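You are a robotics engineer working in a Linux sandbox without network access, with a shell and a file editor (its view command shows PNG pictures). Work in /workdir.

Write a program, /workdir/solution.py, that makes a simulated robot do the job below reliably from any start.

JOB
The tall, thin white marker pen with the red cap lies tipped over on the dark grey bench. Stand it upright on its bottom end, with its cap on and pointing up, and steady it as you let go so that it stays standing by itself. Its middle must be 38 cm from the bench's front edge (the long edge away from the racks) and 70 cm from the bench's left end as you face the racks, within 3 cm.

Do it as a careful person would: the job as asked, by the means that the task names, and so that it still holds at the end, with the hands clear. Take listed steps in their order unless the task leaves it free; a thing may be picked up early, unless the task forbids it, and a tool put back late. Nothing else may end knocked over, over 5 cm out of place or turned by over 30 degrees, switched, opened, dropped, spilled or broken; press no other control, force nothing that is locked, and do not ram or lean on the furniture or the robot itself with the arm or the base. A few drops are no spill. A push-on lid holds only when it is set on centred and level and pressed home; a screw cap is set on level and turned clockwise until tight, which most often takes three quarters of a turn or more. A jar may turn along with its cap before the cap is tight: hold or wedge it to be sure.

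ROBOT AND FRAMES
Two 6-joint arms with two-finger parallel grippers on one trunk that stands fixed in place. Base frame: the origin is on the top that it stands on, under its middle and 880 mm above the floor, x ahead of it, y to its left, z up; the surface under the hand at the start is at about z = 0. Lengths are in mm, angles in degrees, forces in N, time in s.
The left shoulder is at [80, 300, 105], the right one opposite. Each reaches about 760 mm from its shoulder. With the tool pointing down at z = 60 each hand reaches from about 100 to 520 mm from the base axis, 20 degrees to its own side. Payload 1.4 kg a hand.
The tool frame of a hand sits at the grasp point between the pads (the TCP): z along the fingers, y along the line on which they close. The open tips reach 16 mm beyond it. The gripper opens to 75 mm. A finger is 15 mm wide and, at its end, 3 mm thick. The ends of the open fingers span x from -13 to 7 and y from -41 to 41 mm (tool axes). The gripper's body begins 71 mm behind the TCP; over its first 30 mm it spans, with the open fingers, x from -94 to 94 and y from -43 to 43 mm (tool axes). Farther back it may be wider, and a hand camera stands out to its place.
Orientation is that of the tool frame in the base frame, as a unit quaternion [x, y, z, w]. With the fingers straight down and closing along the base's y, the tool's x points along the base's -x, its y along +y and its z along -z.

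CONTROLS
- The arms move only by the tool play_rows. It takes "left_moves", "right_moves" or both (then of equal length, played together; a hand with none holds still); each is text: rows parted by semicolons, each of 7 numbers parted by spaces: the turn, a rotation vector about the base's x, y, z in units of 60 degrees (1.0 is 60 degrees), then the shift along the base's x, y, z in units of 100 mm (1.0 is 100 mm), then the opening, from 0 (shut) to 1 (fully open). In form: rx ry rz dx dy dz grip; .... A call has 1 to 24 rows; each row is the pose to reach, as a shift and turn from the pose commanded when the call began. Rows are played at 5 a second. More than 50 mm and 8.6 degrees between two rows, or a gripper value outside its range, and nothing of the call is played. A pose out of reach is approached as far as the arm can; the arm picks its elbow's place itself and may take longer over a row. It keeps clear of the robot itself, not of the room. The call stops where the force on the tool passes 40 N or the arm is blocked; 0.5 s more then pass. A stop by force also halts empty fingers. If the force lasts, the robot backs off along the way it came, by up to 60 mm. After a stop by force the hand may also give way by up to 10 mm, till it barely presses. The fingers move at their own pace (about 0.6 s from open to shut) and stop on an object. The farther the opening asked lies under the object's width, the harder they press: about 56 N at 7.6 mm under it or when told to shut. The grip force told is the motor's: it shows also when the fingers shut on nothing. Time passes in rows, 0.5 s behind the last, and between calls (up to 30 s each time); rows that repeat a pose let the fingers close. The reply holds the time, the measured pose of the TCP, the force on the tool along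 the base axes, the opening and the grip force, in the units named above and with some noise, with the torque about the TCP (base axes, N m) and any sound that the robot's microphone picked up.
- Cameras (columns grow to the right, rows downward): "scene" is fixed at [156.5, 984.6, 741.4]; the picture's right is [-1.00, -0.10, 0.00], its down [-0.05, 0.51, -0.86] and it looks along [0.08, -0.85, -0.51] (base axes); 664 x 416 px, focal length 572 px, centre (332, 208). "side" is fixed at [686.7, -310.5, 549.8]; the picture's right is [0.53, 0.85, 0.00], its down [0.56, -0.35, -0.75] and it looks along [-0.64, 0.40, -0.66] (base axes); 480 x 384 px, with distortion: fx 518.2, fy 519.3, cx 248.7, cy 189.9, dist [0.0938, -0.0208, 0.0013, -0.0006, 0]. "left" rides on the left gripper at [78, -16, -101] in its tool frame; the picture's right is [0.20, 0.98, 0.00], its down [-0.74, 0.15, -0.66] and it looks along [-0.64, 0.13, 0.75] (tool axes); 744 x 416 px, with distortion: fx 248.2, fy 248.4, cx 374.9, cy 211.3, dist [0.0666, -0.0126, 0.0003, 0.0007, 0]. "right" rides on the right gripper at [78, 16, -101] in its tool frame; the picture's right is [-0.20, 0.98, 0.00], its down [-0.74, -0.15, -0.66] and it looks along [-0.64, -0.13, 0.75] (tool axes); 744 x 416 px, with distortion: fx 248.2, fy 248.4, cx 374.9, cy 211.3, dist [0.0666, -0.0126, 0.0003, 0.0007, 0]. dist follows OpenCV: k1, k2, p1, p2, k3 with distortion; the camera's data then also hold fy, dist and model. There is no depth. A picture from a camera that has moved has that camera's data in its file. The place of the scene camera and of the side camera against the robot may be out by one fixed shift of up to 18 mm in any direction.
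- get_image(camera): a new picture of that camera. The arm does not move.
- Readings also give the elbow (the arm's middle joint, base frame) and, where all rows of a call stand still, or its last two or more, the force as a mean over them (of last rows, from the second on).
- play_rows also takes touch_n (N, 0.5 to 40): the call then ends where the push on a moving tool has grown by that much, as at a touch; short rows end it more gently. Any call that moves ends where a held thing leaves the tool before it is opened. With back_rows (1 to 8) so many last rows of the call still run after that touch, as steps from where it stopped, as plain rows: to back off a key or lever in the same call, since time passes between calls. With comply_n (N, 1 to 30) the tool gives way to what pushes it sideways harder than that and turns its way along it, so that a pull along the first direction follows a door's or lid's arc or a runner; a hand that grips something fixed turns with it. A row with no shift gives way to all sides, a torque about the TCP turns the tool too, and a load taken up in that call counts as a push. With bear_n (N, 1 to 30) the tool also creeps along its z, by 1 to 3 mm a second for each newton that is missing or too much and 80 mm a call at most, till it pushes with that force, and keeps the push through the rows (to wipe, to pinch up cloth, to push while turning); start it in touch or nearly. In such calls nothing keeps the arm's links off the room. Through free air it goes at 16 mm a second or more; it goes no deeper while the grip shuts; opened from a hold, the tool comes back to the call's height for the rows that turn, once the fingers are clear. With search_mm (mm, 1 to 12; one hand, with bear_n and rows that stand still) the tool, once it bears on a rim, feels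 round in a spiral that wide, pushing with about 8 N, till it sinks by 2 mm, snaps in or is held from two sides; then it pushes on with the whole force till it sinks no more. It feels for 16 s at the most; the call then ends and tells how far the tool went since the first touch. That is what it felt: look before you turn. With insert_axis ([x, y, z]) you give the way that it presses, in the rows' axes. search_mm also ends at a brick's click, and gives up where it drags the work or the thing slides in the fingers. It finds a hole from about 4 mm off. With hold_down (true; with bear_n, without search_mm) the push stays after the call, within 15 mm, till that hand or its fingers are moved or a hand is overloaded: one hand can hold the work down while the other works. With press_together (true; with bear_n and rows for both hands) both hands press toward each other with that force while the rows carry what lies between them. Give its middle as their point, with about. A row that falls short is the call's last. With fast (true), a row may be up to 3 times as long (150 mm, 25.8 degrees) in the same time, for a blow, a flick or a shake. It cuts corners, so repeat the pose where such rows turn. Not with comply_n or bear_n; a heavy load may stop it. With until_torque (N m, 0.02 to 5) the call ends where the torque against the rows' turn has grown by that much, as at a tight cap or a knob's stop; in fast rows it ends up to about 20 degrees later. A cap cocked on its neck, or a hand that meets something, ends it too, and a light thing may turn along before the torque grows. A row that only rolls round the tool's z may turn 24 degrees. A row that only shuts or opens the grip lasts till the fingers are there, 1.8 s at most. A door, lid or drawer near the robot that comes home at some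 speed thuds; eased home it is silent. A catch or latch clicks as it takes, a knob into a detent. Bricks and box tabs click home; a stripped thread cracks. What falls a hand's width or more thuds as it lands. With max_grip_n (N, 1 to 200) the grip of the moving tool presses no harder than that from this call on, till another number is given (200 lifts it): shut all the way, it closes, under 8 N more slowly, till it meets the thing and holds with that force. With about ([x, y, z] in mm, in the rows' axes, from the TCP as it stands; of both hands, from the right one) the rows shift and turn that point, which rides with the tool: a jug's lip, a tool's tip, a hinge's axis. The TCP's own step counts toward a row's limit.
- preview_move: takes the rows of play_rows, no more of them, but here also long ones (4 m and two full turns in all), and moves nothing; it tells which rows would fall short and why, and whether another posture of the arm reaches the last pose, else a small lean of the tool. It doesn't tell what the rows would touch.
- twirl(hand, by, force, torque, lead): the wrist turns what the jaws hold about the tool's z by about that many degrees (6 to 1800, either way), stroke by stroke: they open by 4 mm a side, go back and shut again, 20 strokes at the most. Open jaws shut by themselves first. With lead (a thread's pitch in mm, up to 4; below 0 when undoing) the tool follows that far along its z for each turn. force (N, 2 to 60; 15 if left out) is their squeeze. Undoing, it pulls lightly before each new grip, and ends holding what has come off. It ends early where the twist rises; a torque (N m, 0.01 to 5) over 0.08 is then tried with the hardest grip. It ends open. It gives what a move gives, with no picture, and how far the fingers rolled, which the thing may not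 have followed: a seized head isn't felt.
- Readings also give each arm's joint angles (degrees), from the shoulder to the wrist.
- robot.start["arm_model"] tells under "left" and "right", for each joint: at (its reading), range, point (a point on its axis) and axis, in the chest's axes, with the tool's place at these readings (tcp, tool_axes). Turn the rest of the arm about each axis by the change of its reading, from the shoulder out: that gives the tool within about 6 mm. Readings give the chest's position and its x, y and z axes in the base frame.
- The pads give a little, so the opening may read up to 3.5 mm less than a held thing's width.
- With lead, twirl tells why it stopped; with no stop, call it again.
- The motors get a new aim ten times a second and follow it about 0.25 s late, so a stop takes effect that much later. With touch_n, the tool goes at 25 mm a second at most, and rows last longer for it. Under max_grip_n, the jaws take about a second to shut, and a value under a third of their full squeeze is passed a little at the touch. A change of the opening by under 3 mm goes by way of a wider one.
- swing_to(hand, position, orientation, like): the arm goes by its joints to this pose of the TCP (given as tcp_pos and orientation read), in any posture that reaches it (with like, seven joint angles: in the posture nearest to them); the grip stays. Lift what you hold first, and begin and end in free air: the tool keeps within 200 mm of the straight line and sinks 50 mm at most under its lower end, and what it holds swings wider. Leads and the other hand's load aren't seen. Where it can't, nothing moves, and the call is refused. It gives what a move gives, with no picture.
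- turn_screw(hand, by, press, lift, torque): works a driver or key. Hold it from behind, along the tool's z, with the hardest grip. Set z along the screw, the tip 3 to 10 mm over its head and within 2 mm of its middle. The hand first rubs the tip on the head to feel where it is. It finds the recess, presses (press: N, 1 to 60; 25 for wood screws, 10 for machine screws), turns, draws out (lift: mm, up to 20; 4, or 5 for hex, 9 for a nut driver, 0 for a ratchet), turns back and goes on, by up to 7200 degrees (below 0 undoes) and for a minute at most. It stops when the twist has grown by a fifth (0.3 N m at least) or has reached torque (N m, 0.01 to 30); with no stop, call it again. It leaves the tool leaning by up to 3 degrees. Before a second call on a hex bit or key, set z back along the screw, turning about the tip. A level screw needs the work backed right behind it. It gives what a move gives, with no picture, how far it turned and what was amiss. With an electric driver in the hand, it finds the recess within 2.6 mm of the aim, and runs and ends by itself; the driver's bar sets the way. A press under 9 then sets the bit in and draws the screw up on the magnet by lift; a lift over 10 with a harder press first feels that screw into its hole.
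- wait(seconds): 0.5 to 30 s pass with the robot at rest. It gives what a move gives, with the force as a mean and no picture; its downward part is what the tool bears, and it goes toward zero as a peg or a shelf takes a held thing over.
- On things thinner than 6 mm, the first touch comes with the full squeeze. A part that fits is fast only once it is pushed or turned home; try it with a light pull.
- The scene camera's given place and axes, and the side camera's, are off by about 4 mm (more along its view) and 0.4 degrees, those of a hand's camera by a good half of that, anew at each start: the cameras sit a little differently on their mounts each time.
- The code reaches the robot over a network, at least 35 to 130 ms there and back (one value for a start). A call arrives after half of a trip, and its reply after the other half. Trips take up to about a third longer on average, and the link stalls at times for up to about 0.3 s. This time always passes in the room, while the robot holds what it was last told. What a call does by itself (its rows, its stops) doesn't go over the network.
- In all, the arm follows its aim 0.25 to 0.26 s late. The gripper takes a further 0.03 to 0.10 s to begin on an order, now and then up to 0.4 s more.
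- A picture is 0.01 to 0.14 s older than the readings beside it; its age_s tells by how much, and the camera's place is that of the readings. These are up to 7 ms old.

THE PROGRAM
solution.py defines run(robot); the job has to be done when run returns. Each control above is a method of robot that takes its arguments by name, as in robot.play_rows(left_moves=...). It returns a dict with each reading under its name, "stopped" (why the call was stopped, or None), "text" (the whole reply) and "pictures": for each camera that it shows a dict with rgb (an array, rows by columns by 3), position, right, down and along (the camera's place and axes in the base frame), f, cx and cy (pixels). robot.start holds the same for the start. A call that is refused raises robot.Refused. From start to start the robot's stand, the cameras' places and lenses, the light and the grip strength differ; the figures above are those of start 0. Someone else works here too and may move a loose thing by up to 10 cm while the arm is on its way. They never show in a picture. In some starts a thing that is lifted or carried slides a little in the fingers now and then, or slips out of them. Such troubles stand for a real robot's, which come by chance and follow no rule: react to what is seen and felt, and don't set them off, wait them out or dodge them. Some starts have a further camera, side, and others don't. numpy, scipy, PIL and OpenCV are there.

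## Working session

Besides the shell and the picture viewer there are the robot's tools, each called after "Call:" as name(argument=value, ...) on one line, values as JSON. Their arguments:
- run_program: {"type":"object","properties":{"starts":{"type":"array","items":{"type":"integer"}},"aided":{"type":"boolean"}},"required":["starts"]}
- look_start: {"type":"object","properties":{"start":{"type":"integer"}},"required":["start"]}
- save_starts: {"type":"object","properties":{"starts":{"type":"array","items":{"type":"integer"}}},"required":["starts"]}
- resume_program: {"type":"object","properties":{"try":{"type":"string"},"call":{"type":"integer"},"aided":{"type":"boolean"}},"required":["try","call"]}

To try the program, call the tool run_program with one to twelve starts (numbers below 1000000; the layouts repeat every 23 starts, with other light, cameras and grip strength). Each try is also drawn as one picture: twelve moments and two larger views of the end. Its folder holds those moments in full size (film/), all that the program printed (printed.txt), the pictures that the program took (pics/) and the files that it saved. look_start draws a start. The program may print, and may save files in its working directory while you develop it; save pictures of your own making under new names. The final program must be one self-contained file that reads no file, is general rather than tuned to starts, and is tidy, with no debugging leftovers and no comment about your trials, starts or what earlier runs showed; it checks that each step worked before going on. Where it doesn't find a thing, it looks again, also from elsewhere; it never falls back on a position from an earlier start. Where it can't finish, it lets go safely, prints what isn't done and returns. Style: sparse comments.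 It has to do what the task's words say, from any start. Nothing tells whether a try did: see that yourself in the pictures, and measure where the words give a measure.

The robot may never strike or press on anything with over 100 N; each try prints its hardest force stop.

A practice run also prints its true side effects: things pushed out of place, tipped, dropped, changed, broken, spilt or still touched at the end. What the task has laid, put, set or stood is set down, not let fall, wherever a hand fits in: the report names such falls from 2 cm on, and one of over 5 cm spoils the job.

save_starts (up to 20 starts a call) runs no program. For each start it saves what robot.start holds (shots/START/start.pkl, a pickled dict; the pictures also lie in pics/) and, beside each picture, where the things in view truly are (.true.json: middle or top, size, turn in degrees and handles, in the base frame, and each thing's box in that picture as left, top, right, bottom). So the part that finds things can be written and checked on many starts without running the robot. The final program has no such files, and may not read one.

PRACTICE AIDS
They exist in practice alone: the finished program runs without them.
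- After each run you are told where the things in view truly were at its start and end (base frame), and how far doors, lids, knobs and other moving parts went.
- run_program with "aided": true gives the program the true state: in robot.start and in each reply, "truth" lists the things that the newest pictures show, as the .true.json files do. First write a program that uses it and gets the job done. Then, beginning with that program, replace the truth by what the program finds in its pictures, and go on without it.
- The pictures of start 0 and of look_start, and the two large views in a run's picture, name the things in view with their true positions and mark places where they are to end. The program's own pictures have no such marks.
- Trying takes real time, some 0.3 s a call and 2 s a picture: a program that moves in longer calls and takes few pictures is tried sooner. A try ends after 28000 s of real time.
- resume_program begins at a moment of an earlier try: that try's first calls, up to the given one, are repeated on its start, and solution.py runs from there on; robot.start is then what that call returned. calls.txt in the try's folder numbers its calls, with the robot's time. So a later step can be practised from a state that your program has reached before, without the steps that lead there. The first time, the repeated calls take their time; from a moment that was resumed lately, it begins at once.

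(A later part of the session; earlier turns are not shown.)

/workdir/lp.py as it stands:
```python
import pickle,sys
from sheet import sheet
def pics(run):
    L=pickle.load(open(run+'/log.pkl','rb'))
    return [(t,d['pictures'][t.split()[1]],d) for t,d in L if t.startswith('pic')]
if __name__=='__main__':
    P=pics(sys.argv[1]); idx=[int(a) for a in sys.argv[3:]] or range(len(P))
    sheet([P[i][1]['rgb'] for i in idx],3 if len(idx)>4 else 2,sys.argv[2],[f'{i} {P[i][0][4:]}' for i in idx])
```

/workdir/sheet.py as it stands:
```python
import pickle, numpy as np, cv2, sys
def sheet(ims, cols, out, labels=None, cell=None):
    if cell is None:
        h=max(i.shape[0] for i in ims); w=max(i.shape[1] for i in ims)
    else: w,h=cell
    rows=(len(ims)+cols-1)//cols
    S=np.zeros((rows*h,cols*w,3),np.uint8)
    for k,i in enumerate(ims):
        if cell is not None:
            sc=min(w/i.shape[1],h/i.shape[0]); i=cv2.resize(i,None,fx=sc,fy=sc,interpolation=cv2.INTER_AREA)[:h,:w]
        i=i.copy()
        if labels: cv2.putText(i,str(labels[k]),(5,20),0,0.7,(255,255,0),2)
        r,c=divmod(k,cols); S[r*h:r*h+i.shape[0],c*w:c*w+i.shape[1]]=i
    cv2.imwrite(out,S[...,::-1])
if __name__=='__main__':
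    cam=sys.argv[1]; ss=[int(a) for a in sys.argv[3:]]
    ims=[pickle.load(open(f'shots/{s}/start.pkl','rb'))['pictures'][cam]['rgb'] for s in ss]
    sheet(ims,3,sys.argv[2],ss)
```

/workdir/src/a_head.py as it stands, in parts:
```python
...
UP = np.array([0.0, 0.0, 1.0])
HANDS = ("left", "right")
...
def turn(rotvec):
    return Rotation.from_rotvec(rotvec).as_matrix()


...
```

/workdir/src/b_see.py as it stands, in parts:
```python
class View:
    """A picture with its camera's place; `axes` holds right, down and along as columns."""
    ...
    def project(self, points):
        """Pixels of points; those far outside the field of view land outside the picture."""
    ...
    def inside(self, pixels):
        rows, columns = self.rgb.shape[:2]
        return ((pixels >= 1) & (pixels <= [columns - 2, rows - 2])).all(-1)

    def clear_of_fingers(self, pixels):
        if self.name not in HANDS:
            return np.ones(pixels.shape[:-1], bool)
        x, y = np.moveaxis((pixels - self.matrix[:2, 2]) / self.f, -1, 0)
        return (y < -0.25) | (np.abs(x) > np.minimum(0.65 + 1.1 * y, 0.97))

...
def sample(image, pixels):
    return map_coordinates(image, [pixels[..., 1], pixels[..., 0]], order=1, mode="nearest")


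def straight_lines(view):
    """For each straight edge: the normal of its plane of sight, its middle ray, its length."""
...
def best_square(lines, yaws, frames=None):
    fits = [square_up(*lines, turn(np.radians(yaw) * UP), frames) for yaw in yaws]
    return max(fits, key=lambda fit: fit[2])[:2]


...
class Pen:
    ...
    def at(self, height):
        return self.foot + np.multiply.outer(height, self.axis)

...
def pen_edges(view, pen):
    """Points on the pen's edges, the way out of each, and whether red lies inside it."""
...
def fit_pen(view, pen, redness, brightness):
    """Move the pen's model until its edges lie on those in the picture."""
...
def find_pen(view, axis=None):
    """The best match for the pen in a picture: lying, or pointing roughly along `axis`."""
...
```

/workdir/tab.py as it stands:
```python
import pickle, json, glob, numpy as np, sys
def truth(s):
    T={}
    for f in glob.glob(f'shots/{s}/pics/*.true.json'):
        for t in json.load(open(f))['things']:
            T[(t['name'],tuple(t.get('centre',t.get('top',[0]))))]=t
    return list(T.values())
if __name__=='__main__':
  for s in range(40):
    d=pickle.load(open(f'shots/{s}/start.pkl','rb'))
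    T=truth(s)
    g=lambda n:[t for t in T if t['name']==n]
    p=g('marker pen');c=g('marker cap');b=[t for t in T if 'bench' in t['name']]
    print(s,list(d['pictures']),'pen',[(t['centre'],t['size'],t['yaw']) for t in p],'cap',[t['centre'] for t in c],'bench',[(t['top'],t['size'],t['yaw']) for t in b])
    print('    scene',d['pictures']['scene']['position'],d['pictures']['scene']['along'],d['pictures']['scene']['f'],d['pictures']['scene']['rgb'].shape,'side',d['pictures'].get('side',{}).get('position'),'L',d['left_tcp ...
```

View /workdir/dev/a.png

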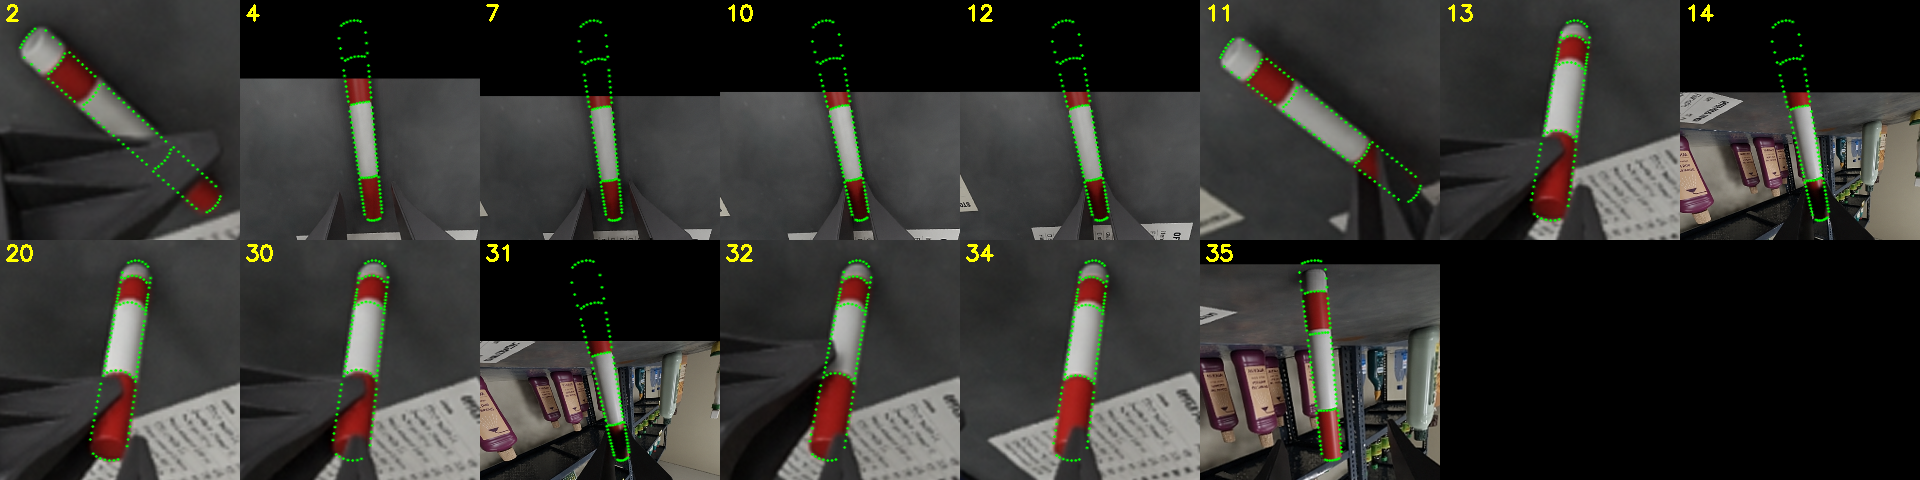

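```bash
cd /workdir; cat > t5.py <<'E'
from t4 import *
import t4
Vs=[]
for r in ('006_start0','006_start1','006_start2'):
    for t,p,d in pics('runs/'+r):
        v=View(t.split()[1],p)
        if v.name not in HANDS: continue
        pen=find_pen(v)
        if pen and v.inside(v.project(pen.at(np.array([-8,140.])))).all() and pen.match>0.85 and np.linalg.norm(pen.at(60)-v.place)<330 and v.clear_of_fingers(v.project(pen.at(135))): Vs.append((v,pen))
print(len(Vs))
for it in range(6):
    Rr=[]
    for k,(v,pen) in enumerate(Vs):
        r,g,b=np.moveaxis(v.rgb,-1,0); red=np.maximum(r-np.maximum(g,b)-.5*np.abs(g-b),0); br=(g+b)/2
        pen=fit_pen(v,pen,red,br); Vs[k]=(v,pen)
        pts,out,isr=pen_edges(v,pen); off=np.arange(-3,3.01,.1); pr=v.project(pts[:,None]+off[:,None]*out[:,None])
        prof=np.where(isr[:,None],sample(red,pr),sample(br,pr)); m=off[gaussian_filter1d(prof,6,axis=1,order=1,mode='nearest').argmin(1)]
        s=(m[:34]+m[34:68])/2
        Rr.append([np.median(s[:3]),np.median(s[3:10]),np.median(s[10:24]),np.median(s[24:])]+list(np.median(m[68:].reshape(5,7),1)*[-1,-1,1,-1,1]))
    e=np.median(Rr,0); print(e.round(2).tolist(),np.std(Rr,0).round(1))
    lin=lambda h:e[4]+(e[8]-e[4])*h/135
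    t4.BAND_START+=e[5]-lin(15); t4.BAND_END+=e[6]-lin(38); t4.CAP_START+=e[7]-lin(91); t4.BARREL_RADIUS+=(e[1]+e[2])/2; t4.CAP_RADIUS+=e[3]
    print('   ',t4.BAND_START,t4.BAND_END,t4.CAP_START,t4.BARREL_RADIUS,t4.CAP_RADIUS,'z',np.mean([p.at(60)[2] for v,p in Vs]),'tilt',np.mean([p.tilt for v,p in Vs]))
E
python3 t5.py
```

```text
12
[0.35, 0.28, 0.1, -0.5, 1.1, -0.15, -2.0, 0.55, -0.1] [0.3 0.2 0.3 0.2 1.4 0.2 0.7 0.9 0.4]
    13.883333333333331 35.23777777777778 91.25888888888889 8.687500000000004 8.500000000000002 z 12.683892804541662 tilt 88.90172990089593
[0.2, 0.08, 0.06, 0.05, 0.25, 0.1, -0.2, 0.25, -0.15] [0.2 0.2 0.3 0.1 0.8 0.3 0.2 0.4 0.2]
    13.777777777777775 34.900370370370375 91.52851851851851 8.756250000000007 8.550000000000004 z 11.574500303525276 tilt 89.04941013874732
[0.2, 0.1, 0.09, 0.04, 0.2, -0.2, -0.05, 0.05, -0.1] [0.2 0.2 0.3 0.1 0.6 0.3 0.2 0.3 0.2]
    13.411111111111108 34.734814814814825 91.58074074074072 8.85000000000001 8.587500000000007 z 10.816979658117889 tilt 88.90035568232929
[0.2, 0.08, 0.04, 0.03, 0.1, -0.2, -0.1, 0.1, -0.1] [0.1 0.2 0.3 0.2 0.3 0.3 0.2 0.2 0.1]
    13.13333333333333 34.591111111111125 91.71555555555554 8.906250000000012 8.61250000000001 z 9.91210181941294 tilt 88.6235710196944
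[0.13, 0.05, 0.03, 0.01, 0.1, -0.1, -0.1, -0.05, 0.1] [0.1 0.2 0.3 0.2 0.2 0.3 0.2 0.2 0.1]
    12.933333333333328 34.39111111111113 91.56555555555553 8.943750000000016 8.625000000000012 z 9.644861750409925 tilt 88.68508068456708
[0.08, 0.0, -0.05, 0.0, -0.0, -0.05, -0.05, -0.05, 0.1] [0.1 0.2 0.3 0.2 0.2 0.2 0.2 0.2 0.1]
    12.872222222222216 34.312962962962985 91.44814814814812 8.918750000000019 8.625000000000014 z 9.816816349137875 tilt 88.92462043265427
```

```bash
cd /workdir; sed -i 's/^BAND_START, BAND_END, CAP_START, PEN_LENGTH = .*/BAND_START, BAND_END, CAP_START, PEN_LENGTH = 13.0, 34.4, 91.4, 135.0/; s/^BARREL_RADIUS, CAP_RADIUS = .*/BARREL_RADIUS, CAP_RADIUS = 8.9, 8.7/' src/a_head.py
cat > t6.py <<'E'
from t4 import *
from kin import Arm,J
import matplotlib; matplotlib.use('Agg'); import matplotlib.pyplot as plt
Y=[]
for s in range(40):
    d=pickle.load(open(f'shots/{s}/start.pkl','rb')); row=[]
    for cams in (['scene'],['scene','side']):
        L=[straight_lines(View(c,d['pictures'][c])) for c in cams]; L=[np.concatenate(x) for x in zip(*L)]
        fix,sd=best_square(L,range(-12,13,4)); row+=[Rotation.from_matrix(fix).as_rotvec(degrees=True)[2],sd[2]]
    Y.append(row)
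Y=np.array(Y); print(Y.std(0).round(2).tolist(),np.abs(Y).max(0).round(2).tolist(),[(i,y) for i,y in enumerate(Y) if abs(y[0])>1 or abs(y[2])>1])
ims=[]
for s in range(3):
    P=pics(f'runs/006_start{s}'); V=[View('left',P[i][1]) for i in (2,4,7,9,10)]; az=[-P[i][2]['left_joint angles'][0] for i in (2,4,7,9,10)]
    parts=[]
    for v,a in zip(V,az):
        F=turn(np.radians(a)*UP); n,m,l=straight_lines(v); parts.append((n@F,m@F,l,np.tile(F,(len(l),1,1))))
    n,m,l,F=[np.concatenate(x) for x in zip(*parts)]
    fix,sd=best_square((n,m,l),range(-8,9,4),F); print(Rotation.from_matrix(fix).as_rotvec(degrees=True),sd.round(2).tolist())
    row=[]
    for v,a in zip(V,az):
        F=turn(np.radians(a)*UP); v.axes=F@fix@F.T@v.axes
    for v,(y0,y1) in ((V[0],(-400,200)),(V[3],(400,1000)),(V[4],(400,1000))):
        X,Yy=np.meshgrid(np.arange(-300,300,1.5),np.arange(y0,y1,1.5)); px=v.project(np.stack([X,Yy,0*X],-1)).astype(np.float32)
        row.append(cv2.remap(v.rgb,px,None,cv2.INTER_LINEAR).astype(np.uint8))
    ims.append(np.hstack(row))
cv2.imwrite('dev/a.png',np.vstack(ims)[...,::-1])
E
python3 t6.py
```

```text
Traceback (most recent call last):
  File "/workdir/t6.py", line 3, in <module>
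    import matplotlib; matplotlib.use('Agg'); import matplotlib.pyplot as plt
    ^^^^^^^^^^^^^^^^^
ModuleNotFoundError: No module named 'matplotlib'
```

View /workdir/dev/a.png

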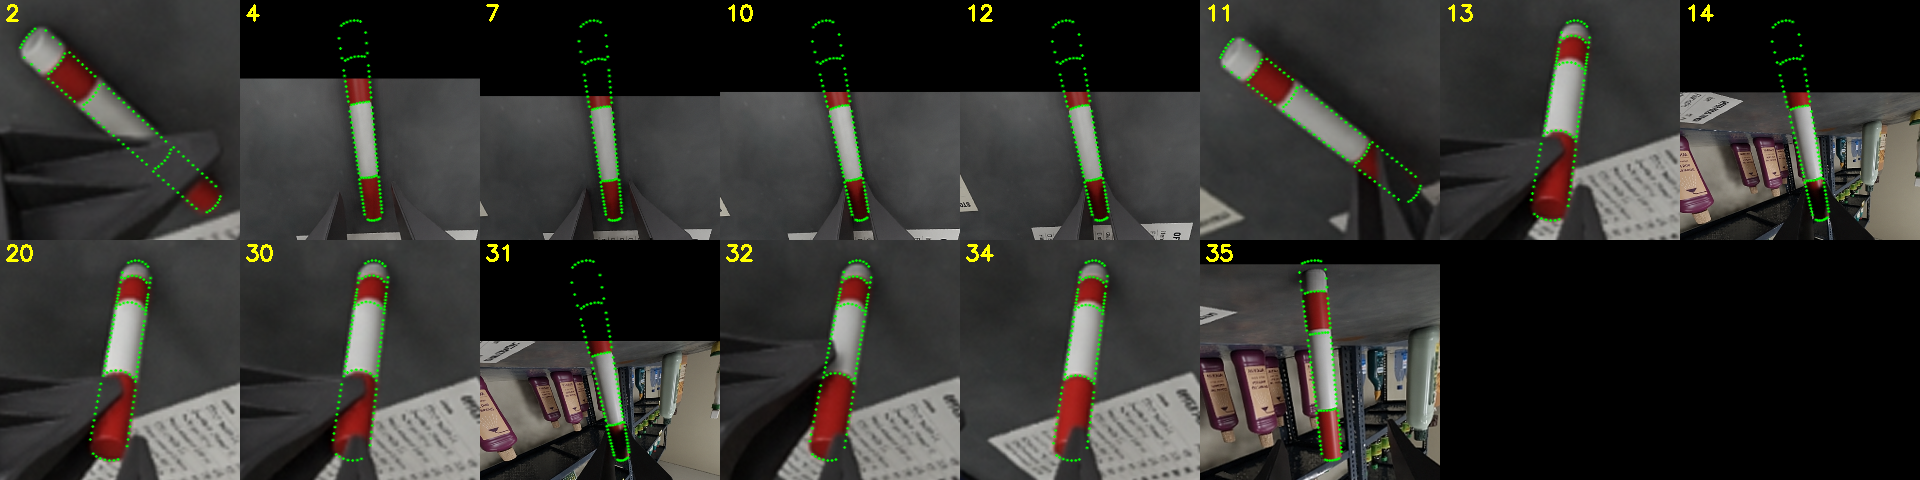

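```bash
cd /workdir && ls && cat src/a_head.py && cat src/b_see.py
```

```text
ba0.py
ba1.py
chk.py
dev
e1.py
e2.py
e3.py
geo.py
kin.py
lib0.py
lp.py
man.py
pics
runs
sheet.py
shots
solution.py
src
start0
t1.py
t2.py
t3.py
t4.py
t5.py
t6.py
tab.py
"""Stand the marker pen upright, cap up, at a place measured from the bench's edges.

The left hand's camera measures the bench and watches. The right hand takes the pen by its cap,
turns it upright and sets it down. Hand pictures are levelled on the room's straight lines,
because the joint readings are some degrees off. Lengths are in mm, in the base frame.
"""
from dataclasses import dataclass

import cv2
import numpy as np
from scipy.ndimage import gaussian_filter1d, map_coordinates
from scipy.spatial.transform import Rotation

FROM_FRONT, FROM_LEFT = 380.0, 700.0

# Pen, measured from its bottom end: white foot, red band, white barrel, red cap.
BAND_START, BAND_END, CAP_START, PEN_LENGTH = 13.0, 34.4, 91.4, 135.0
BARREL_RADIUS, CAP_RADIUS = 8.9, 8.7

UP = np.array([0.0, 0.0, 1.0])
HANDS = ("left", "right")


class Trouble(Exception):
    """A step did not work."""


def unit(v):
    v = np.asarray(v, float)
    return v / np.maximum(np.linalg.norm(v, axis=-1, keepdims=True), 1e-12)


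def turn(rotvec):
    return Rotation.from_rotvec(rotvec).as_matrix()


def turn_between(start, end):
    return Rotation.from_matrix(end @ start.T).as_rotvec()


def orthonormal(matrix):
    u, _, vt = np.linalg.svd(matrix)
    return u @ vt


def angle_between(a, b):
    return float(np.degrees(np.arccos(np.clip(unit(a) @ unit(b), -1, 1))))


def heading(v):
    return float(np.degrees(np.arctan2(v[1], v[0])))


def level_direction(degrees):
    return np.array([np.cos(np.radians(degrees)), np.sin(np.radians(degrees)), 0.0])


def wrap(degrees, period=360.0):
    return (degrees + period / 2) % period - period / 2


def tool_axes(azimuth, pitch):
    """Fingers toward `azimuth`, `pitch` below level, closing level, camera underneath."""
    z = np.cos(np.radians(pitch)) * level_direction(azimuth) - np.sin(np.radians(pitch)) * UP
    y = level_direction(azimuth + 90)
    return np.column_stack([np.cross(y, z), y, z])


class View:
    """A picture with its camera's place; `axes` holds right, down and along as columns."""

    def __init__(self, name, picture):
        self.name = name
        self.rgb = np.asarray(picture["rgb"], np.float32)
        self.place = np.array(picture["position"], float)
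        self.axes = orthonormal(np.column_stack([picture[k] for k in ("right", "down", "along")]))
        self.f = picture["f"]
        self.matrix = np.array([[self.f, 0, picture["cx"]],
                                [0, picture.get("fy", self.f), picture["cy"]], [0, 0, 1]], float)
        self.dist = np.array(picture.get("dist", np.zeros(5)), float)

    def project(self, points):
        """Pixels of points; those far outside the field of view land outside the picture."""
        local = (np.asarray(points) - self.place) @ self.axes
        x, y = np.moveaxis(local[..., :2] / np.maximum(local[..., 2:], 1e-6), -1, 0)
        k1, k2, p1, p2, k3 = self.dist
        r = np.minimum(x * x + y * y, 4.0)
        radial = 1 + r * (k1 + r * (k2 + r * k3))
        x, y = np.clip(x, -4, 4), np.clip(y, -4, 4)
        bent = np.stack([x * radial + 2 * p1 * x * y + p2 * (r + 2 * x * x),
                         y * radial + p1 * (r + 2 * y * y) + 2 * p2 * x * y], -1)
        return bent * np.diag(self.matrix)[:2] + self.matrix[:2, 2]

    def rays(self, pixels):
        flat = cv2.undistortPointsIter(np.asarray(pixels, float).reshape(-1, 1, 2), self.matrix,
                                       self.dist, None, None, (3, 30, 1e-9)).reshape(-1, 2)
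        return unit(np.column_stack([flat, np.ones(len(flat))])) @ self.axes.T

    def inside(self, pixels):
        rows, columns = self.rgb.shape[:2]
        return ((pixels >= 1) & (pixels <= [columns - 2, rows - 2])).all(-1)

    def clear_of_fingers(self, pixels):
        if self.name not in HANDS:
            return np.ones(pixels.shape[:-1], bool)
        x, y = np.moveaxis((pixels - self.matrix[:2, 2]) / self.f, -1, 0)
        return (y < -0.25) | (np.abs(x) > np.minimum(0.65 + 1.1 * y, 0.97))

    def at_height(self, point, z):
        """Where the line of sight through `point` has the height z."""
        sight = point - self.place
        return self.place + sight * (z - self.place[2]) / min(sight[2], -1e-6)


def sample(image, pixels):
    return map_coordinates(image, [pixels[..., 1], pixels[..., 0]], order=1, mode="nearest")


def straight_lines(view):
    """For each straight edge: the normal of its plane of sight, its middle ray, its length."""
    grey = cv2.GaussianBlur(view.rgb.mean(2), (0, 0), 0.8)
    grey = (255 * (grey / 255) ** 0.6).astype(np.uint8)
    found = cv2.createLineSegmentDetector(cv2.LSD_REFINE_STD, 1.0).detect(grey)[0]
    ends = np.zeros((0, 2, 2)) if found is None else found.reshape(-1, 2, 2)
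    length = np.linalg.norm(ends[:, 0] - ends[:, 1], axis=1)
    keep = (length > 15) & view.clear_of_fingers(ends.mean(1))
    if keep.sum() < 8:
        raise Trouble(f"the {view.name} camera shows too few straight lines")
    a, b = view.rays(ends[keep, 0]), view.rays(ends[keep, 1])
    return unit(np.cross(a, b)), unit(a + b), length[keep]


def square_up(normals, middles, lengths, guess, frames=None):
    """The turn that makes most lines run along the axes, with its uncertainty in degrees.

    With `frames` (one per line) the turn is applied first and each line's frame after it.
    """
    frames = np.broadcast_to(np.eye(3) if frames is None else frames, (len(normals), 3, 3))
    each = np.arange(len(normals))
    fix = guess
    for slack in np.radians([4, 4, 3, 2, 2, 1.5, 1, 1, 0.7, 0.7, 0.5, 0.5, 0.5]):
        n, m = normals @ fix.T, middles @ fix.T
        reach = np.sqrt(np.maximum(1 - np.einsum("nij,nj->ni", frames, m) ** 2, 0.04))
        misses = np.einsum("nij,nj->ni", frames, n) / reach
        axis = np.abs(misses).argmin(1)
        miss = misses[each, axis]
        sigma = np.hypot(slack, np.radians(25 / lengths))
        weight = np.minimum(lengths, 150) / 30 / sigma ** 2 / (1 + (miss / sigma) ** 2) ** 2
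        slope = np.cross(n, frames[each, axis]) / reach[each, axis][:, None]
        normal = slope.T @ (slope * weight[:, None]) + np.eye(3) / np.radians(5) ** 2
        fix = turn(-np.linalg.solve(normal, slope.T @ (weight * miss))) @ fix
    support = np.sum(np.minimum(lengths, 150) / (1 + (miss / sigma) ** 2) ** 2)
    return fix, np.degrees(np.sqrt(np.diag(np.linalg.inv(normal)))), support


def best_square(lines, yaws, frames=None):
    fits = [square_up(*lines, turn(np.radians(yaw) * UP), frames) for yaw in yaws]
    return max(fits, key=lambda fit: fit[2])[:2]


@dataclass
class Pen:
    foot: np.ndarray
    axis: np.ndarray
    match: float = 0.0

    def at(self, height):
        return self.foot + np.multiply.outer(height, self.axis)

    @property
    def tilt(self):
        return angle_between(self.axis, UP)


def pen_surface(view, pen, heights, angles, grow=0.0):
    """Points on the pen; angle 0 faces the camera and 1 or -1 lies on the outline."""
    heights, angles = np.broadcast_arrays(heights, angles)
    to_camera = view.place - pen.foot
    to_camera = to_camera - pen.axis * (to_camera @ pen.axis)
    facing = unit(to_camera)
    radius = np.where(heights >= CAP_START, CAP_RADIUS, BARREL_RADIUS) + grow
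    phi = angles * np.arccos(np.clip(radius / max(np.linalg.norm(to_camera), 1e-6), 0, 1))
    around = (np.multiply.outer(np.cos(phi), facing)
              + np.multiply.outer(np.sin(phi), np.cross(pen.axis, facing)))
    return pen.at(heights) + radius[..., None] * around, around


def is_red_part(heights):
    return ((heights > BAND_START) & (heights < BAND_END)) | (heights > CAP_START)


def pen_edges(view, pen):
    """Points on the pen's edges, the way out of each, and whether red lies inside it."""
    heights = np.r_[np.linspace(3, BAND_START - 3, 3), np.linspace(BAND_START + 3, BAND_END - 3, 7),
                    np.linspace(BAND_END + 3, CAP_START - 3, 14),
                    np.linspace(CAP_START + 3, PEN_LENGTH - 4, 10)]
    edges = []
    for side in (-1.0, 1.0):
        edges.append((*pen_surface(view, pen, heights, side), is_red_part(heights)))
    across = np.linspace(-0.55, 0.55, 7)
    camera_height = (view.place - pen.foot) @ pen.axis
    for height, way, red in ((0, -1, False), (BAND_START, -1, True), (BAND_END, 1, True),
                             (CAP_START, -1, True), (PEN_LENGTH, 1, True)):
        is_end = height in (0, PEN_LENGTH)
        far_rim = is_end and way * (camera_height - height) > 0
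        points, _ = pen_surface(view, pen, height, across + 2 * far_rim, -0.7 * is_end)
        edges.append((points, np.tile(way * pen.axis, (7, 1)), np.full(7, red)))
    return [np.concatenate(part) for part in zip(*edges)]


def fit_pen(view, pen, redness, brightness):
    """Move the pen's model until its edges lie on those in the picture."""
    first_axis = pen.axis
    for share in (0.9, 0.7, 0.5, 0.4, 0.3, 0.25, 0.2, 0.2):
        middle = pen.at(PEN_LENGTH / 2)
        sight = middle - view.place
        span = max(2.0, share * view.f * CAP_RADIUS / np.linalg.norm(sight))
        points, outward, red = pen_edges(view, pen)
        pixels = view.project(points)
        normal = unit(view.project(points + 0.1 * outward) - pixels)
        offsets = np.arange(-span - 1, span + 1.01, 0.25)
        probes = pixels[:, None] + offsets[:, None] * normal[:, None]
        profile = np.where(red[:, None], sample(redness, probes), sample(brightness, probes))
        fall = -4 * gaussian_filter1d(profile, 3, axis=1, order=1, mode="nearest")
        fall = np.where(red[:, None], fall, np.maximum(fall, -0.5 * fall))
        peak = (fall * np.exp(-0.5 * (offsets / span) ** 2)).argmax(1)
        miss, strength = offsets[peak], fall[np.arange(len(peak)), peak]
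        usable = view.inside(probes).all(1) & (np.abs(miss) < span + 0.5)
        trust = usable * np.clip((strength - 2) / 10, 0, 1)

        pivots = np.array([unit(np.cross(pen.axis, sight)), np.zeros(3)])
        pivots[1] = np.cross(pen.axis, pivots[0])
        motions = [*np.eye(3), *(np.cross(p, points - middle) * np.radians(1) for p in pivots)]
        slope = np.column_stack([((view.project(points + 0.1 * m) - pixels) * normal).sum(1) * 10
                                 for m in motions])
        prior = np.array([1e-4, 1e-4, 1e-4, 0.02, 1e-3])
        drift = np.r_[0, 0, 0, np.degrees(pivots @ np.cross(first_axis, pen.axis))]
        step = np.zeros(5)
        for scale in (1.0, 0.5, 0.25, 0.25):
            weight = trust / (1 + ((miss - slope @ step) / (scale * span)) ** 2) ** 2
            step = np.linalg.solve(slope.T @ (slope * weight[:, None]) + np.diag(prior),
                                   slope.T @ (weight * miss) - prior * drift)
        axis = turn(np.radians(step[3:]) @ pivots) @ pen.axis
        pen = Pen(middle + step[:3] - axis * PEN_LENGTH / 2, axis)
    return pen


def pen_match(view, pen, red_mask, brightness):
    """How well the picture's colours agree with the pen's model, at most 1."""
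    def shares(low, high, angles=np.linspace(-0.5, 0.5, 5), grow=0.0):
        pixels = view.project(pen_surface(view, pen, np.linspace(low, high, 12)[:, None],
                                          angles, grow)[0])
        seen = view.inside(pixels)
        if seen.sum() < 5:
            return None
        pixels = pixels[seen]
        return sample(red_mask, pixels).mean(), np.median(sample(brightness, pixels))

    foot, band = shares(3, BAND_START - 3), shares(BAND_START + 3, BAND_END - 2)
    barrel, cap = shares(BAND_END + 4, CAP_START - 4), shares(CAP_START + 3, PEN_LENGTH - 3)
    beside = shares(BAND_START, PEN_LENGTH, np.array([-1.0, 1.0]), 5.0)
    beyond = shares(PEN_LENGTH + 10, PEN_LENGTH + 20, grow=-6.0)
    if None in (band, barrel, cap, beside) or barrel[1] < 1.8 * band[1] + 10:
        return 0.0
    match = band[0] * (1 - barrel[0]) * (0.7 + 0.3 * cap[0]) * max(0.0, 1 - 3 * beside[0])
    if foot:
        match *= (1 - foot[0]) * np.clip(foot[1] / barrel[1] / 0.5, 0, 1)
    else:
        match *= 0.9
    return match * (1 - beyond[0] if beyond else 1) * (cap[0] > 0.15)


def barrel_candidates(view, red_mask):
    """Pairs of rays to the facing ends of two red patches that could frame the white barrel."""
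    count, labels, stats, _ = cv2.connectedComponentsWithStats(red_mask.astype(np.uint8))
    largest = 1 + np.argsort(-stats[1:count, cv2.CC_STAT_AREA])[:14]
    patches = [np.argwhere(labels == k)[:, ::-1].astype(float)
               for k in largest if stats[k, cv2.CC_STAT_AREA] >= 12]
    for i, a in enumerate(patches):
        for b in patches[:i]:
            way = unit(b.mean(0) - a.mean(0))
            ends = [p[p @ w >= np.percentile(p @ w, 80)].mean(0) for p, w in ((a, way), (b, -way))]
            ends = [e + w * (np.percentile(p @ w, 97) - e @ w)
                    for e, p, w in zip(ends, (a, b), (way, -way))]
            gap, size = np.linalg.norm(ends[1] - ends[0]), np.sqrt(max(len(a), len(b)))
            between = np.linspace(*ends, 9)[2:-2]
            bright = np.median(sample(view.rgb[..., 2], between))
            dark = np.median(sample(view.rgb[..., 2], np.r_[a, b]))
            if 0.6 * size < gap < 5 * size and bright > 1.8 * dark + 10:
                first, second = view.rays(ends)
                yield first, second
                yield second, first


def find_pen(view, axis=None):
    """The best match for the pen in a picture: lying, or pointing roughly along `axis`."""
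    r, g, b = np.moveaxis(view.rgb, -1, 0)
    redness = np.maximum(r - np.maximum(g, b) - 0.5 * np.abs(g - b), 0)
    red_mask = (redness > 0.38 * r + 7).astype(np.float32)
    brightness = (g + b) / 2
    best = None
    for to_band, to_cap in barrel_candidates(view, red_mask):
        plane = unit(np.cross(to_band, to_cap))
        if axis is None:
            way = unit(np.cross(plane, UP))
            way *= np.sign(np.cross(to_band, way) @ plane)
        elif abs(plane @ axis) < 0.6:
            way = unit(axis - plane * (plane @ axis))
        else:
            continue
        depths = np.linalg.lstsq(np.column_stack([-to_band, to_cap]),
                                 (CAP_START - BAND_END) * way, rcond=None)[0]
        if not 50 < depths.min() < 2500:
            continue
        surface = view.place + depths[0] * to_band
        behind = unit(to_band - way * (to_band @ way)) * BARREL_RADIUS
        pen = fit_pen(view, Pen(surface + behind - BAND_END * way, way), redness, brightness)
        pen.match = pen_match(view, pen, red_mask, brightness)
        if pen.match > (best.match if best else 0.5) and angle_between(pen.axis, way) < 35:
            best = pen
    return best
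```

```bash
cd /workdir && cat kin.py lib0.py e3.py; cat t6.py; cat t4.py; cat lp.py tab.py
```

```text
import numpy as np
from scipy.spatial.transform import Rotation as Rot
from scipy.optimize import least_squares
J=[0,1,3,4,5,6]
def rv(v): return Rot.from_rotvec(v).as_matrix()
class Arm:
    def __init__(s,start,side):
        m=start['arm_model'][side]; c=np.array(start['chest position'])
        s.q0=np.radians(m['at'])[J]; s.lim=np.radians(m['range'])[J]
        s.pt=np.array(m['point'])[J]+c; s.ax=np.array(m['axis'])[J]; s.ax/=np.linalg.norm(s.ax,axis=1)[:,None]
        s.p0=np.array(m['tcp'])+c; u,_,v=np.linalg.svd(np.array(m['tool_axes']).T); s.R0=u@v
    def fk(s,q,full=False):
        R=np.eye(3); t=np.zeros(3); P=[];A=[]
        for i in range(6):
            P.append(R@s.pt[i]+t); A.append(R@s.ax[i])
            Ri=rv(s.ax[i]*(q[i]-s.q0[i])); t=R@(s.pt[i]-Ri@s.pt[i])+t; R=R@Ri
        if full: return R@s.p0+t,R@s.R0,np.array(P),np.array(A)
        return R@s.p0+t,R@s.R0
    def ik(s,p,R,q):
        q=np.array(q,float)
        for _ in range(60):
            pp,RR,P,A=s.fk(q,True)
            e=np.r_[p-pp,200*Rot.from_matrix(R@RR.T).as_rotvec()]
            if np.abs(e).max()<0.05: break
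            Jm=np.c_[np.cross(A,pp-P),200*A].T
            dq=np.linalg.solve(Jm.T@Jm+25*np.eye(6),Jm.T@e); q+=dq*min(1,0.4/np.abs(dq).max())
        return q,np.abs(e).max(),np.degrees(np.minimum(q-s.lim[:,0],s.lim[:,1]-q))
def tool(z,y):
    z=np.array(z,float);z/=np.linalg.norm(z); y=np.array(y,float); y-=z*(y@z); y/=np.linalg.norm(y)
    return np.c_[np.cross(y,z),y,z]
import pickle
class Bot:
    def __init__(s,robot):
        s.r=robot; s.last=robot.start; s.log=[('start',robot.start)]
        s.arm={k:Arm(robot.start,k) for k in('left','right')}
        s.grip={'left':1.0,'right':1.0}
    def pose(s,k): return np.array(s.last[k+'_tcp_pos']),Rot.from_quat(s.last[k+'_orientation']).as_matrix()
    def q(s,k): return np.radians(s.last[k+'_joint angles'])[J]
    def follow(s,k,poses,grip=None,**kw):
        if grip is not None: s.grip[k]=grip
        p0,R0=s.pose(k)
        for i in range(0,len(poses),24):
            ch=poses[i:i+24]
            rows=[' '.join('%.4f'%v for v in np.r_[Rot.from_matrix(R@R0.T).as_rotvec(degrees=True)/60,(p-p0)/100,s.grip[k]]) for p,R in ch]
            s.last=s.r.play_rows(**{k+'_moves':'; '.join(rows)},**kw); s.log.append(('move',s.last))
            if s.last['stopped']: print('STOP',s.last['stopped']); break
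            p0,R0=ch[-1]
    def line(s,k,p,R,step=30,hold=1,**kw):
        p0,R0=s.pose(k); w=Rot.from_matrix(R@R0.T).as_rotvec(); p=np.array(p,float)
        n=int(max(1,np.ceil(np.linalg.norm(p-p0)/step),np.ceil(np.degrees(np.linalg.norm(w))/7)))
        s.follow(k,[(p0+(p-p0)*t,rv(w*t)@R0) for t in list(np.arange(1,n+1)/n)+[1]*hold],**kw)
    def joints(s,k,q,**kw):
        a=s.arm[k]; q0=s.q(k); n=1
        while True:
            P=[a.fk(q0+(q-q0)*t) for t in np.arange(n+1)/n]
            if all(np.linalg.norm(A[0]-B[0])<35 and Rot.from_matrix(A[1]@B[1].T).magnitude()<0.125 for A,B in zip(P,P[1:])): break
            n+=1
        s.follow(k,P[1:]+P[-1:],**kw)
    def to(s,k,p,R,**kw):
        q,e,m=s.arm[k].ik(np.array(p,float),R,s.q(k))
        s.joints(k,q,**kw)
    def pic(s,c,tag=''):
        s.last={**s.last,**s.r.get_image(camera=c)}; s.log.append(('pic '+c+' '+tag,s.last)); return s.last['pictures'][c]
    def save(s): pickle.dump(s.log,open('log.pkl','wb'))
def aim(az,pitch):
    A=np.radians(az);T=np.radians(pitch)
    return tool([np.cos(T)*np.cos(A),np.cos(T)*np.sin(A),-np.sin(T)],[-np.sin(A),np.cos(A),0])
def polar(k,az,r,z): return np.array([60+r*np.cos(np.radians(az)),(300 if k=='left' else -300)+r*np.sin(np.radians(az)),z])
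def run(robot):
    b=Bot(robot); np.set_printoptions(precision=1,suppress=True)
    def tr(tag=''):
        b.pic('left',tag); T={t['name']:t for t in b.last['truth']} if isinstance(b.last['truth'],list) else {t['name']:t for t in b.last['truth']['things']}
        p=T.get('marker pen',{}); c=T.get('marker cap',{})
        print(tag,b.pose('right')[0],b.last['right_wrist_force'],b.last['right_width'],b.last['right_grasp_force'],p.get('centre'),c.get('centre'),p.get('tilt'),p.get('foot_top_z'))
        return p,c
    try:
        b.to('left',polar('left',-50,200,230),aim(-50,68),grip=0)
        b.to('right',[300,-150,170],aim(20,75))
        b.to('right',[270,40,120],aim(55,20)); tr('hi')
        b.line('right',[270,40,30],aim(55,20),touch_n=8); tr('camtouch')
        b.line('right',[270,40,120],aim(55,20))
        p,c=tr()
        g=np.array(p['centre'])+[42,0,0]; R=aim(0,108)
        b.to('right',g+[0,0,90],aim(0,90),grip=0.6); b.pic('right')
        b.line('right',g+[0,0,35],R); b.pic('right'); tr('pre')
        b.line('right',g+[0,0,-5],R,touch_n=6); tr('touch'); b.pic('right')
        b.line('right',b.pose('right')[0]+[0,0,3],R); tr('back')
        b.follow('right',[b.pose('right')]*6,grip=0,max_grip_n=20); tr('shut'); b.pic('right')
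        b.line('right',b.pose('right')[0]+[0,0,15],R); tr('lift'); b.pic('right')
        p0,R0=b.pose('right'); goal=np.array([255,50,103+20]); poses=[]
        for s in np.linspace(0,1,19)[1:]:
            a=np.pi/2*s; pp=p0+(goal-p0)*s; pp[2]=p0[2]+(goal[2]-p0[2])*np.sin(a)
            poses.append((pp,rv([0,0,np.radians(55)*s])@rv([0,-a,0])@R0))
        b.follow('right',poses+poses[-1:]); tr('erect'); b.pic('right'); b.pic('scene'); b.pic('side')
        for i in range(14):
            p0,R0=b.pose('right'); b.follow('right',[(p0+[0,0,-2.5],R0)]*3); tr('down%d'%i)
        b.pic('right')
        b.follow('right',[b.pose('right')]*6,grip=0.3); tr('open')
        b.follow('right',[b.pose('right')]*6,grip=0.8); tr('open')
        p0,R0=b.pose('right'); b.line('right',p0-70*R0[:,2],R0); tr('away'); b.pic('right')
    finally: b.save()
from t4 import *
from kin import Arm,J
import matplotlib; matplotlib.use('Agg'); import matplotlib.pyplot as plt
Y=[]
for s in range(40):
    d=pickle.load(open(f'shots/{s}/start.pkl','rb')); row=[]
    for cams in (['scene'],['scene','side']):
        L=[straight_lines(View(c,d['pictures'][c])) for c in cams]; L=[np.concatenate(x) for x in zip(*L)]
        fix,sd=best_square(L,range(-12,13,4)); row+=[Rotation.from_matrix(fix).as_rotvec(degrees=True)[2],sd[2]]
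    Y.append(row)
Y=np.array(Y); print(Y.std(0).round(2).tolist(),np.abs(Y).max(0).round(2).tolist(),[(i,y) for i,y in enumerate(Y) if abs(y[0])>1 or abs(y[2])>1])
ims=[]
for s in range(3):
    P=pics(f'runs/006_start{s}'); V=[View('left',P[i][1]) for i in (2,4,7,9,10)]; az=[-P[i][2]['left_joint angles'][0] for i in (2,4,7,9,10)]
    parts=[]
    for v,a in zip(V,az):
        F=turn(np.radians(a)*UP); n,m,l=straight_lines(v); parts.append((n@F,m@F,l,np.tile(F,(len(l),1,1))))
    n,m,l,F=[np.concatenate(x) for x in zip(*parts)]
    fix,sd=best_square((n,m,l),range(-8,9,4),F); print(Rotation.from_matrix(fix).as_rotvec(degrees=True),sd.round(2).tolist())
    row=[]
    for v,a in zip(V,az):
        F=turn(np.radians(a)*UP); v.axes=F@fix@F.T@v.axes
    for v,(y0,y1) in ((V[0],(-400,200)),(V[3],(400,1000)),(V[4],(400,1000))):
        X,Yy=np.meshgrid(np.arange(-300,300,1.5),np.arange(y0,y1,1.5)); px=v.project(np.stack([X,Yy,0*X],-1)).astype(np.float32)
        row.append(cv2.remap(v.rgb,px,None,cv2.INTER_LINEAR).astype(np.uint8))
    ims.append(np.hstack(row))
cv2.imwrite('dev/a.png',np.vstack(ims)[...,::-1])
exec(open('src/a_head.py').read()+open('src/b_see.py').read())
import pickle,json,time,sys
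from tab import truth
from sheet import sheet
from lp import pics
np.set_printoptions(precision=1,suppress=True,linewidth=200)
def draw(v,pen,size=220):
    pts=v.project(pen_edges(v,pen)[0]); c=(pts.min(0)+pts.max(0))/2; h=max(np.ptp(pts,axis=0))/2*1.2; k=size/2/h
    M=np.array([[k,0,size/2-k*c[0]],[0,k,size/2-k*c[1]]]); im=cv2.warpAffine(v.rgb,M,(size,size),flags=cv2.INTER_CUBIC).clip(0,255).astype(np.uint8)
    for p in pts@M[:,:2].T+M[:,2]: cv2.circle(im,tuple((p*16).astype(int)),12,(0,255,0),-1,cv2.LINE_AA,4)
    return im
if __name__=='__main__':
  t=time.time(); miss=[]; E={}
  for s in range(40):
    d=pickle.load(open(f'shots/{s}/start.pkl','rb')); c0=np.array([t for t in truth(s) if t['name']=='marker pen'][0]['centre'])
    for c,p in d['pictures'].items():
        v=View(c,p); pen=find_pen(v); T={t['name']:t.get('box') for t in json.load(open(f'shots/{s}/pics/000_{c}.true.json'))['things']}
        if pen is None:
            if T.get('marker cap') and T.get('marker pen'): miss.append((s,c,T['marker pen'],T['marker cap']))
            continue
        e=v.at_height(pen.at(61),9)-c0; E.setdefault(c,[]).append(np.r_[e[:2],pen.at(61)[2]-9,heading(pen.axis),pen.tilt-90,pen.match*10])
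        if np.abs(e).max()>40 or abs(heading(pen.axis))>10: print('BAD',s,c,e,heading(pen.axis),pen.match)
  for c in E: print(c,len(E[c]),'mean',np.mean(E[c],0),'std',np.std(E[c],0),'min',np.min(E[c],0))
  print(miss,time.time()-t)
  P=pics('runs/007_start2'); ims=[];lab=[]
  for i in (2,3,4,7,10,12,11,13,14,15,20,30,31,32,34,35):
    v=View(P[i][0].split()[1],P[i][1]); pen=find_pen(v,UP if i>=13 else None)
    print(i,v.name,None if pen is None else (pen.foot,pen.axis*57.3,round(pen.match,2)))
    if pen: ims.append(draw(v,pen,240)); lab.append(i)
  sheet(ims,8,'dev/a.png',lab)
import pickle,sys
from sheet import sheet
def pics(run):
    L=pickle.load(open(run+'/log.pkl','rb'))
    return [(t,d['pictures'][t.split()[1]],d) for t,d in L if t.startswith('pic')]
if __name__=='__main__':
    P=pics(sys.argv[1]); idx=[int(a) for a in sys.argv[3:]] or range(len(P))
    sheet([P[i][1]['rgb'] for i in idx],3 if len(idx)>4 else 2,sys.argv[2],[f'{i} {P[i][0][4:]}' for i in idx])
import pickle, json, glob, numpy as np, sys
def truth(s):
    T={}
    for f in glob.glob(f'shots/{s}/pics/*.true.json'):
        for t in json.load(open(f))['things']:
            T[(t['name'],tuple(t.get('centre',t.get('top',[0]))))]=t
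    return list(T.values())
if __name__=='__main__':
  for s in range(40):
    d=pickle.load(open(f'shots/{s}/start.pkl','rb'))
    T=truth(s)
    g=lambda n:[t for t in T if t['name']==n]
    p=g('marker pen');c=g('marker cap');b=[t for t in T if 'bench' in t['name']]
    print(s,list(d['pictures']),'pen',[(t['centre'],t['size'],t['yaw']) for t in p],'cap',[t['centre'] for t in c],'bench',[(t['top'],t['size'],t['yaw']) for t in b])
    print('    scene',d['pictures']['scene']['position'],d['pictures']['scene']['along'],d['pictures']['scene']['f'],d['pictures']['scene']['rgb'].shape,'side',d['pictures'].get('side',{}).get('position'),'L',d['left_tcp_pos'],'R',d['right_tcp_pos'])
```

```bash
cd /workdir && sed -i '/matplotlib/d' t6.py && python3 t6.py
```

```text
[0.7, 0.04, 0.19, 0.03] [4.09, 0.24, 0.48, 0.16] [(29, array([4.1, 0.2, 0.1, 0.1]))]
[ 1.9  0.7 -4.9] [0.08, 0.06, 0.08]
[-0.6 -2.6 -2.5] [0.07, 0.06, 0.07]
[-2.7  0.6  0.9] [0.08, 0.06, 0.08]
```

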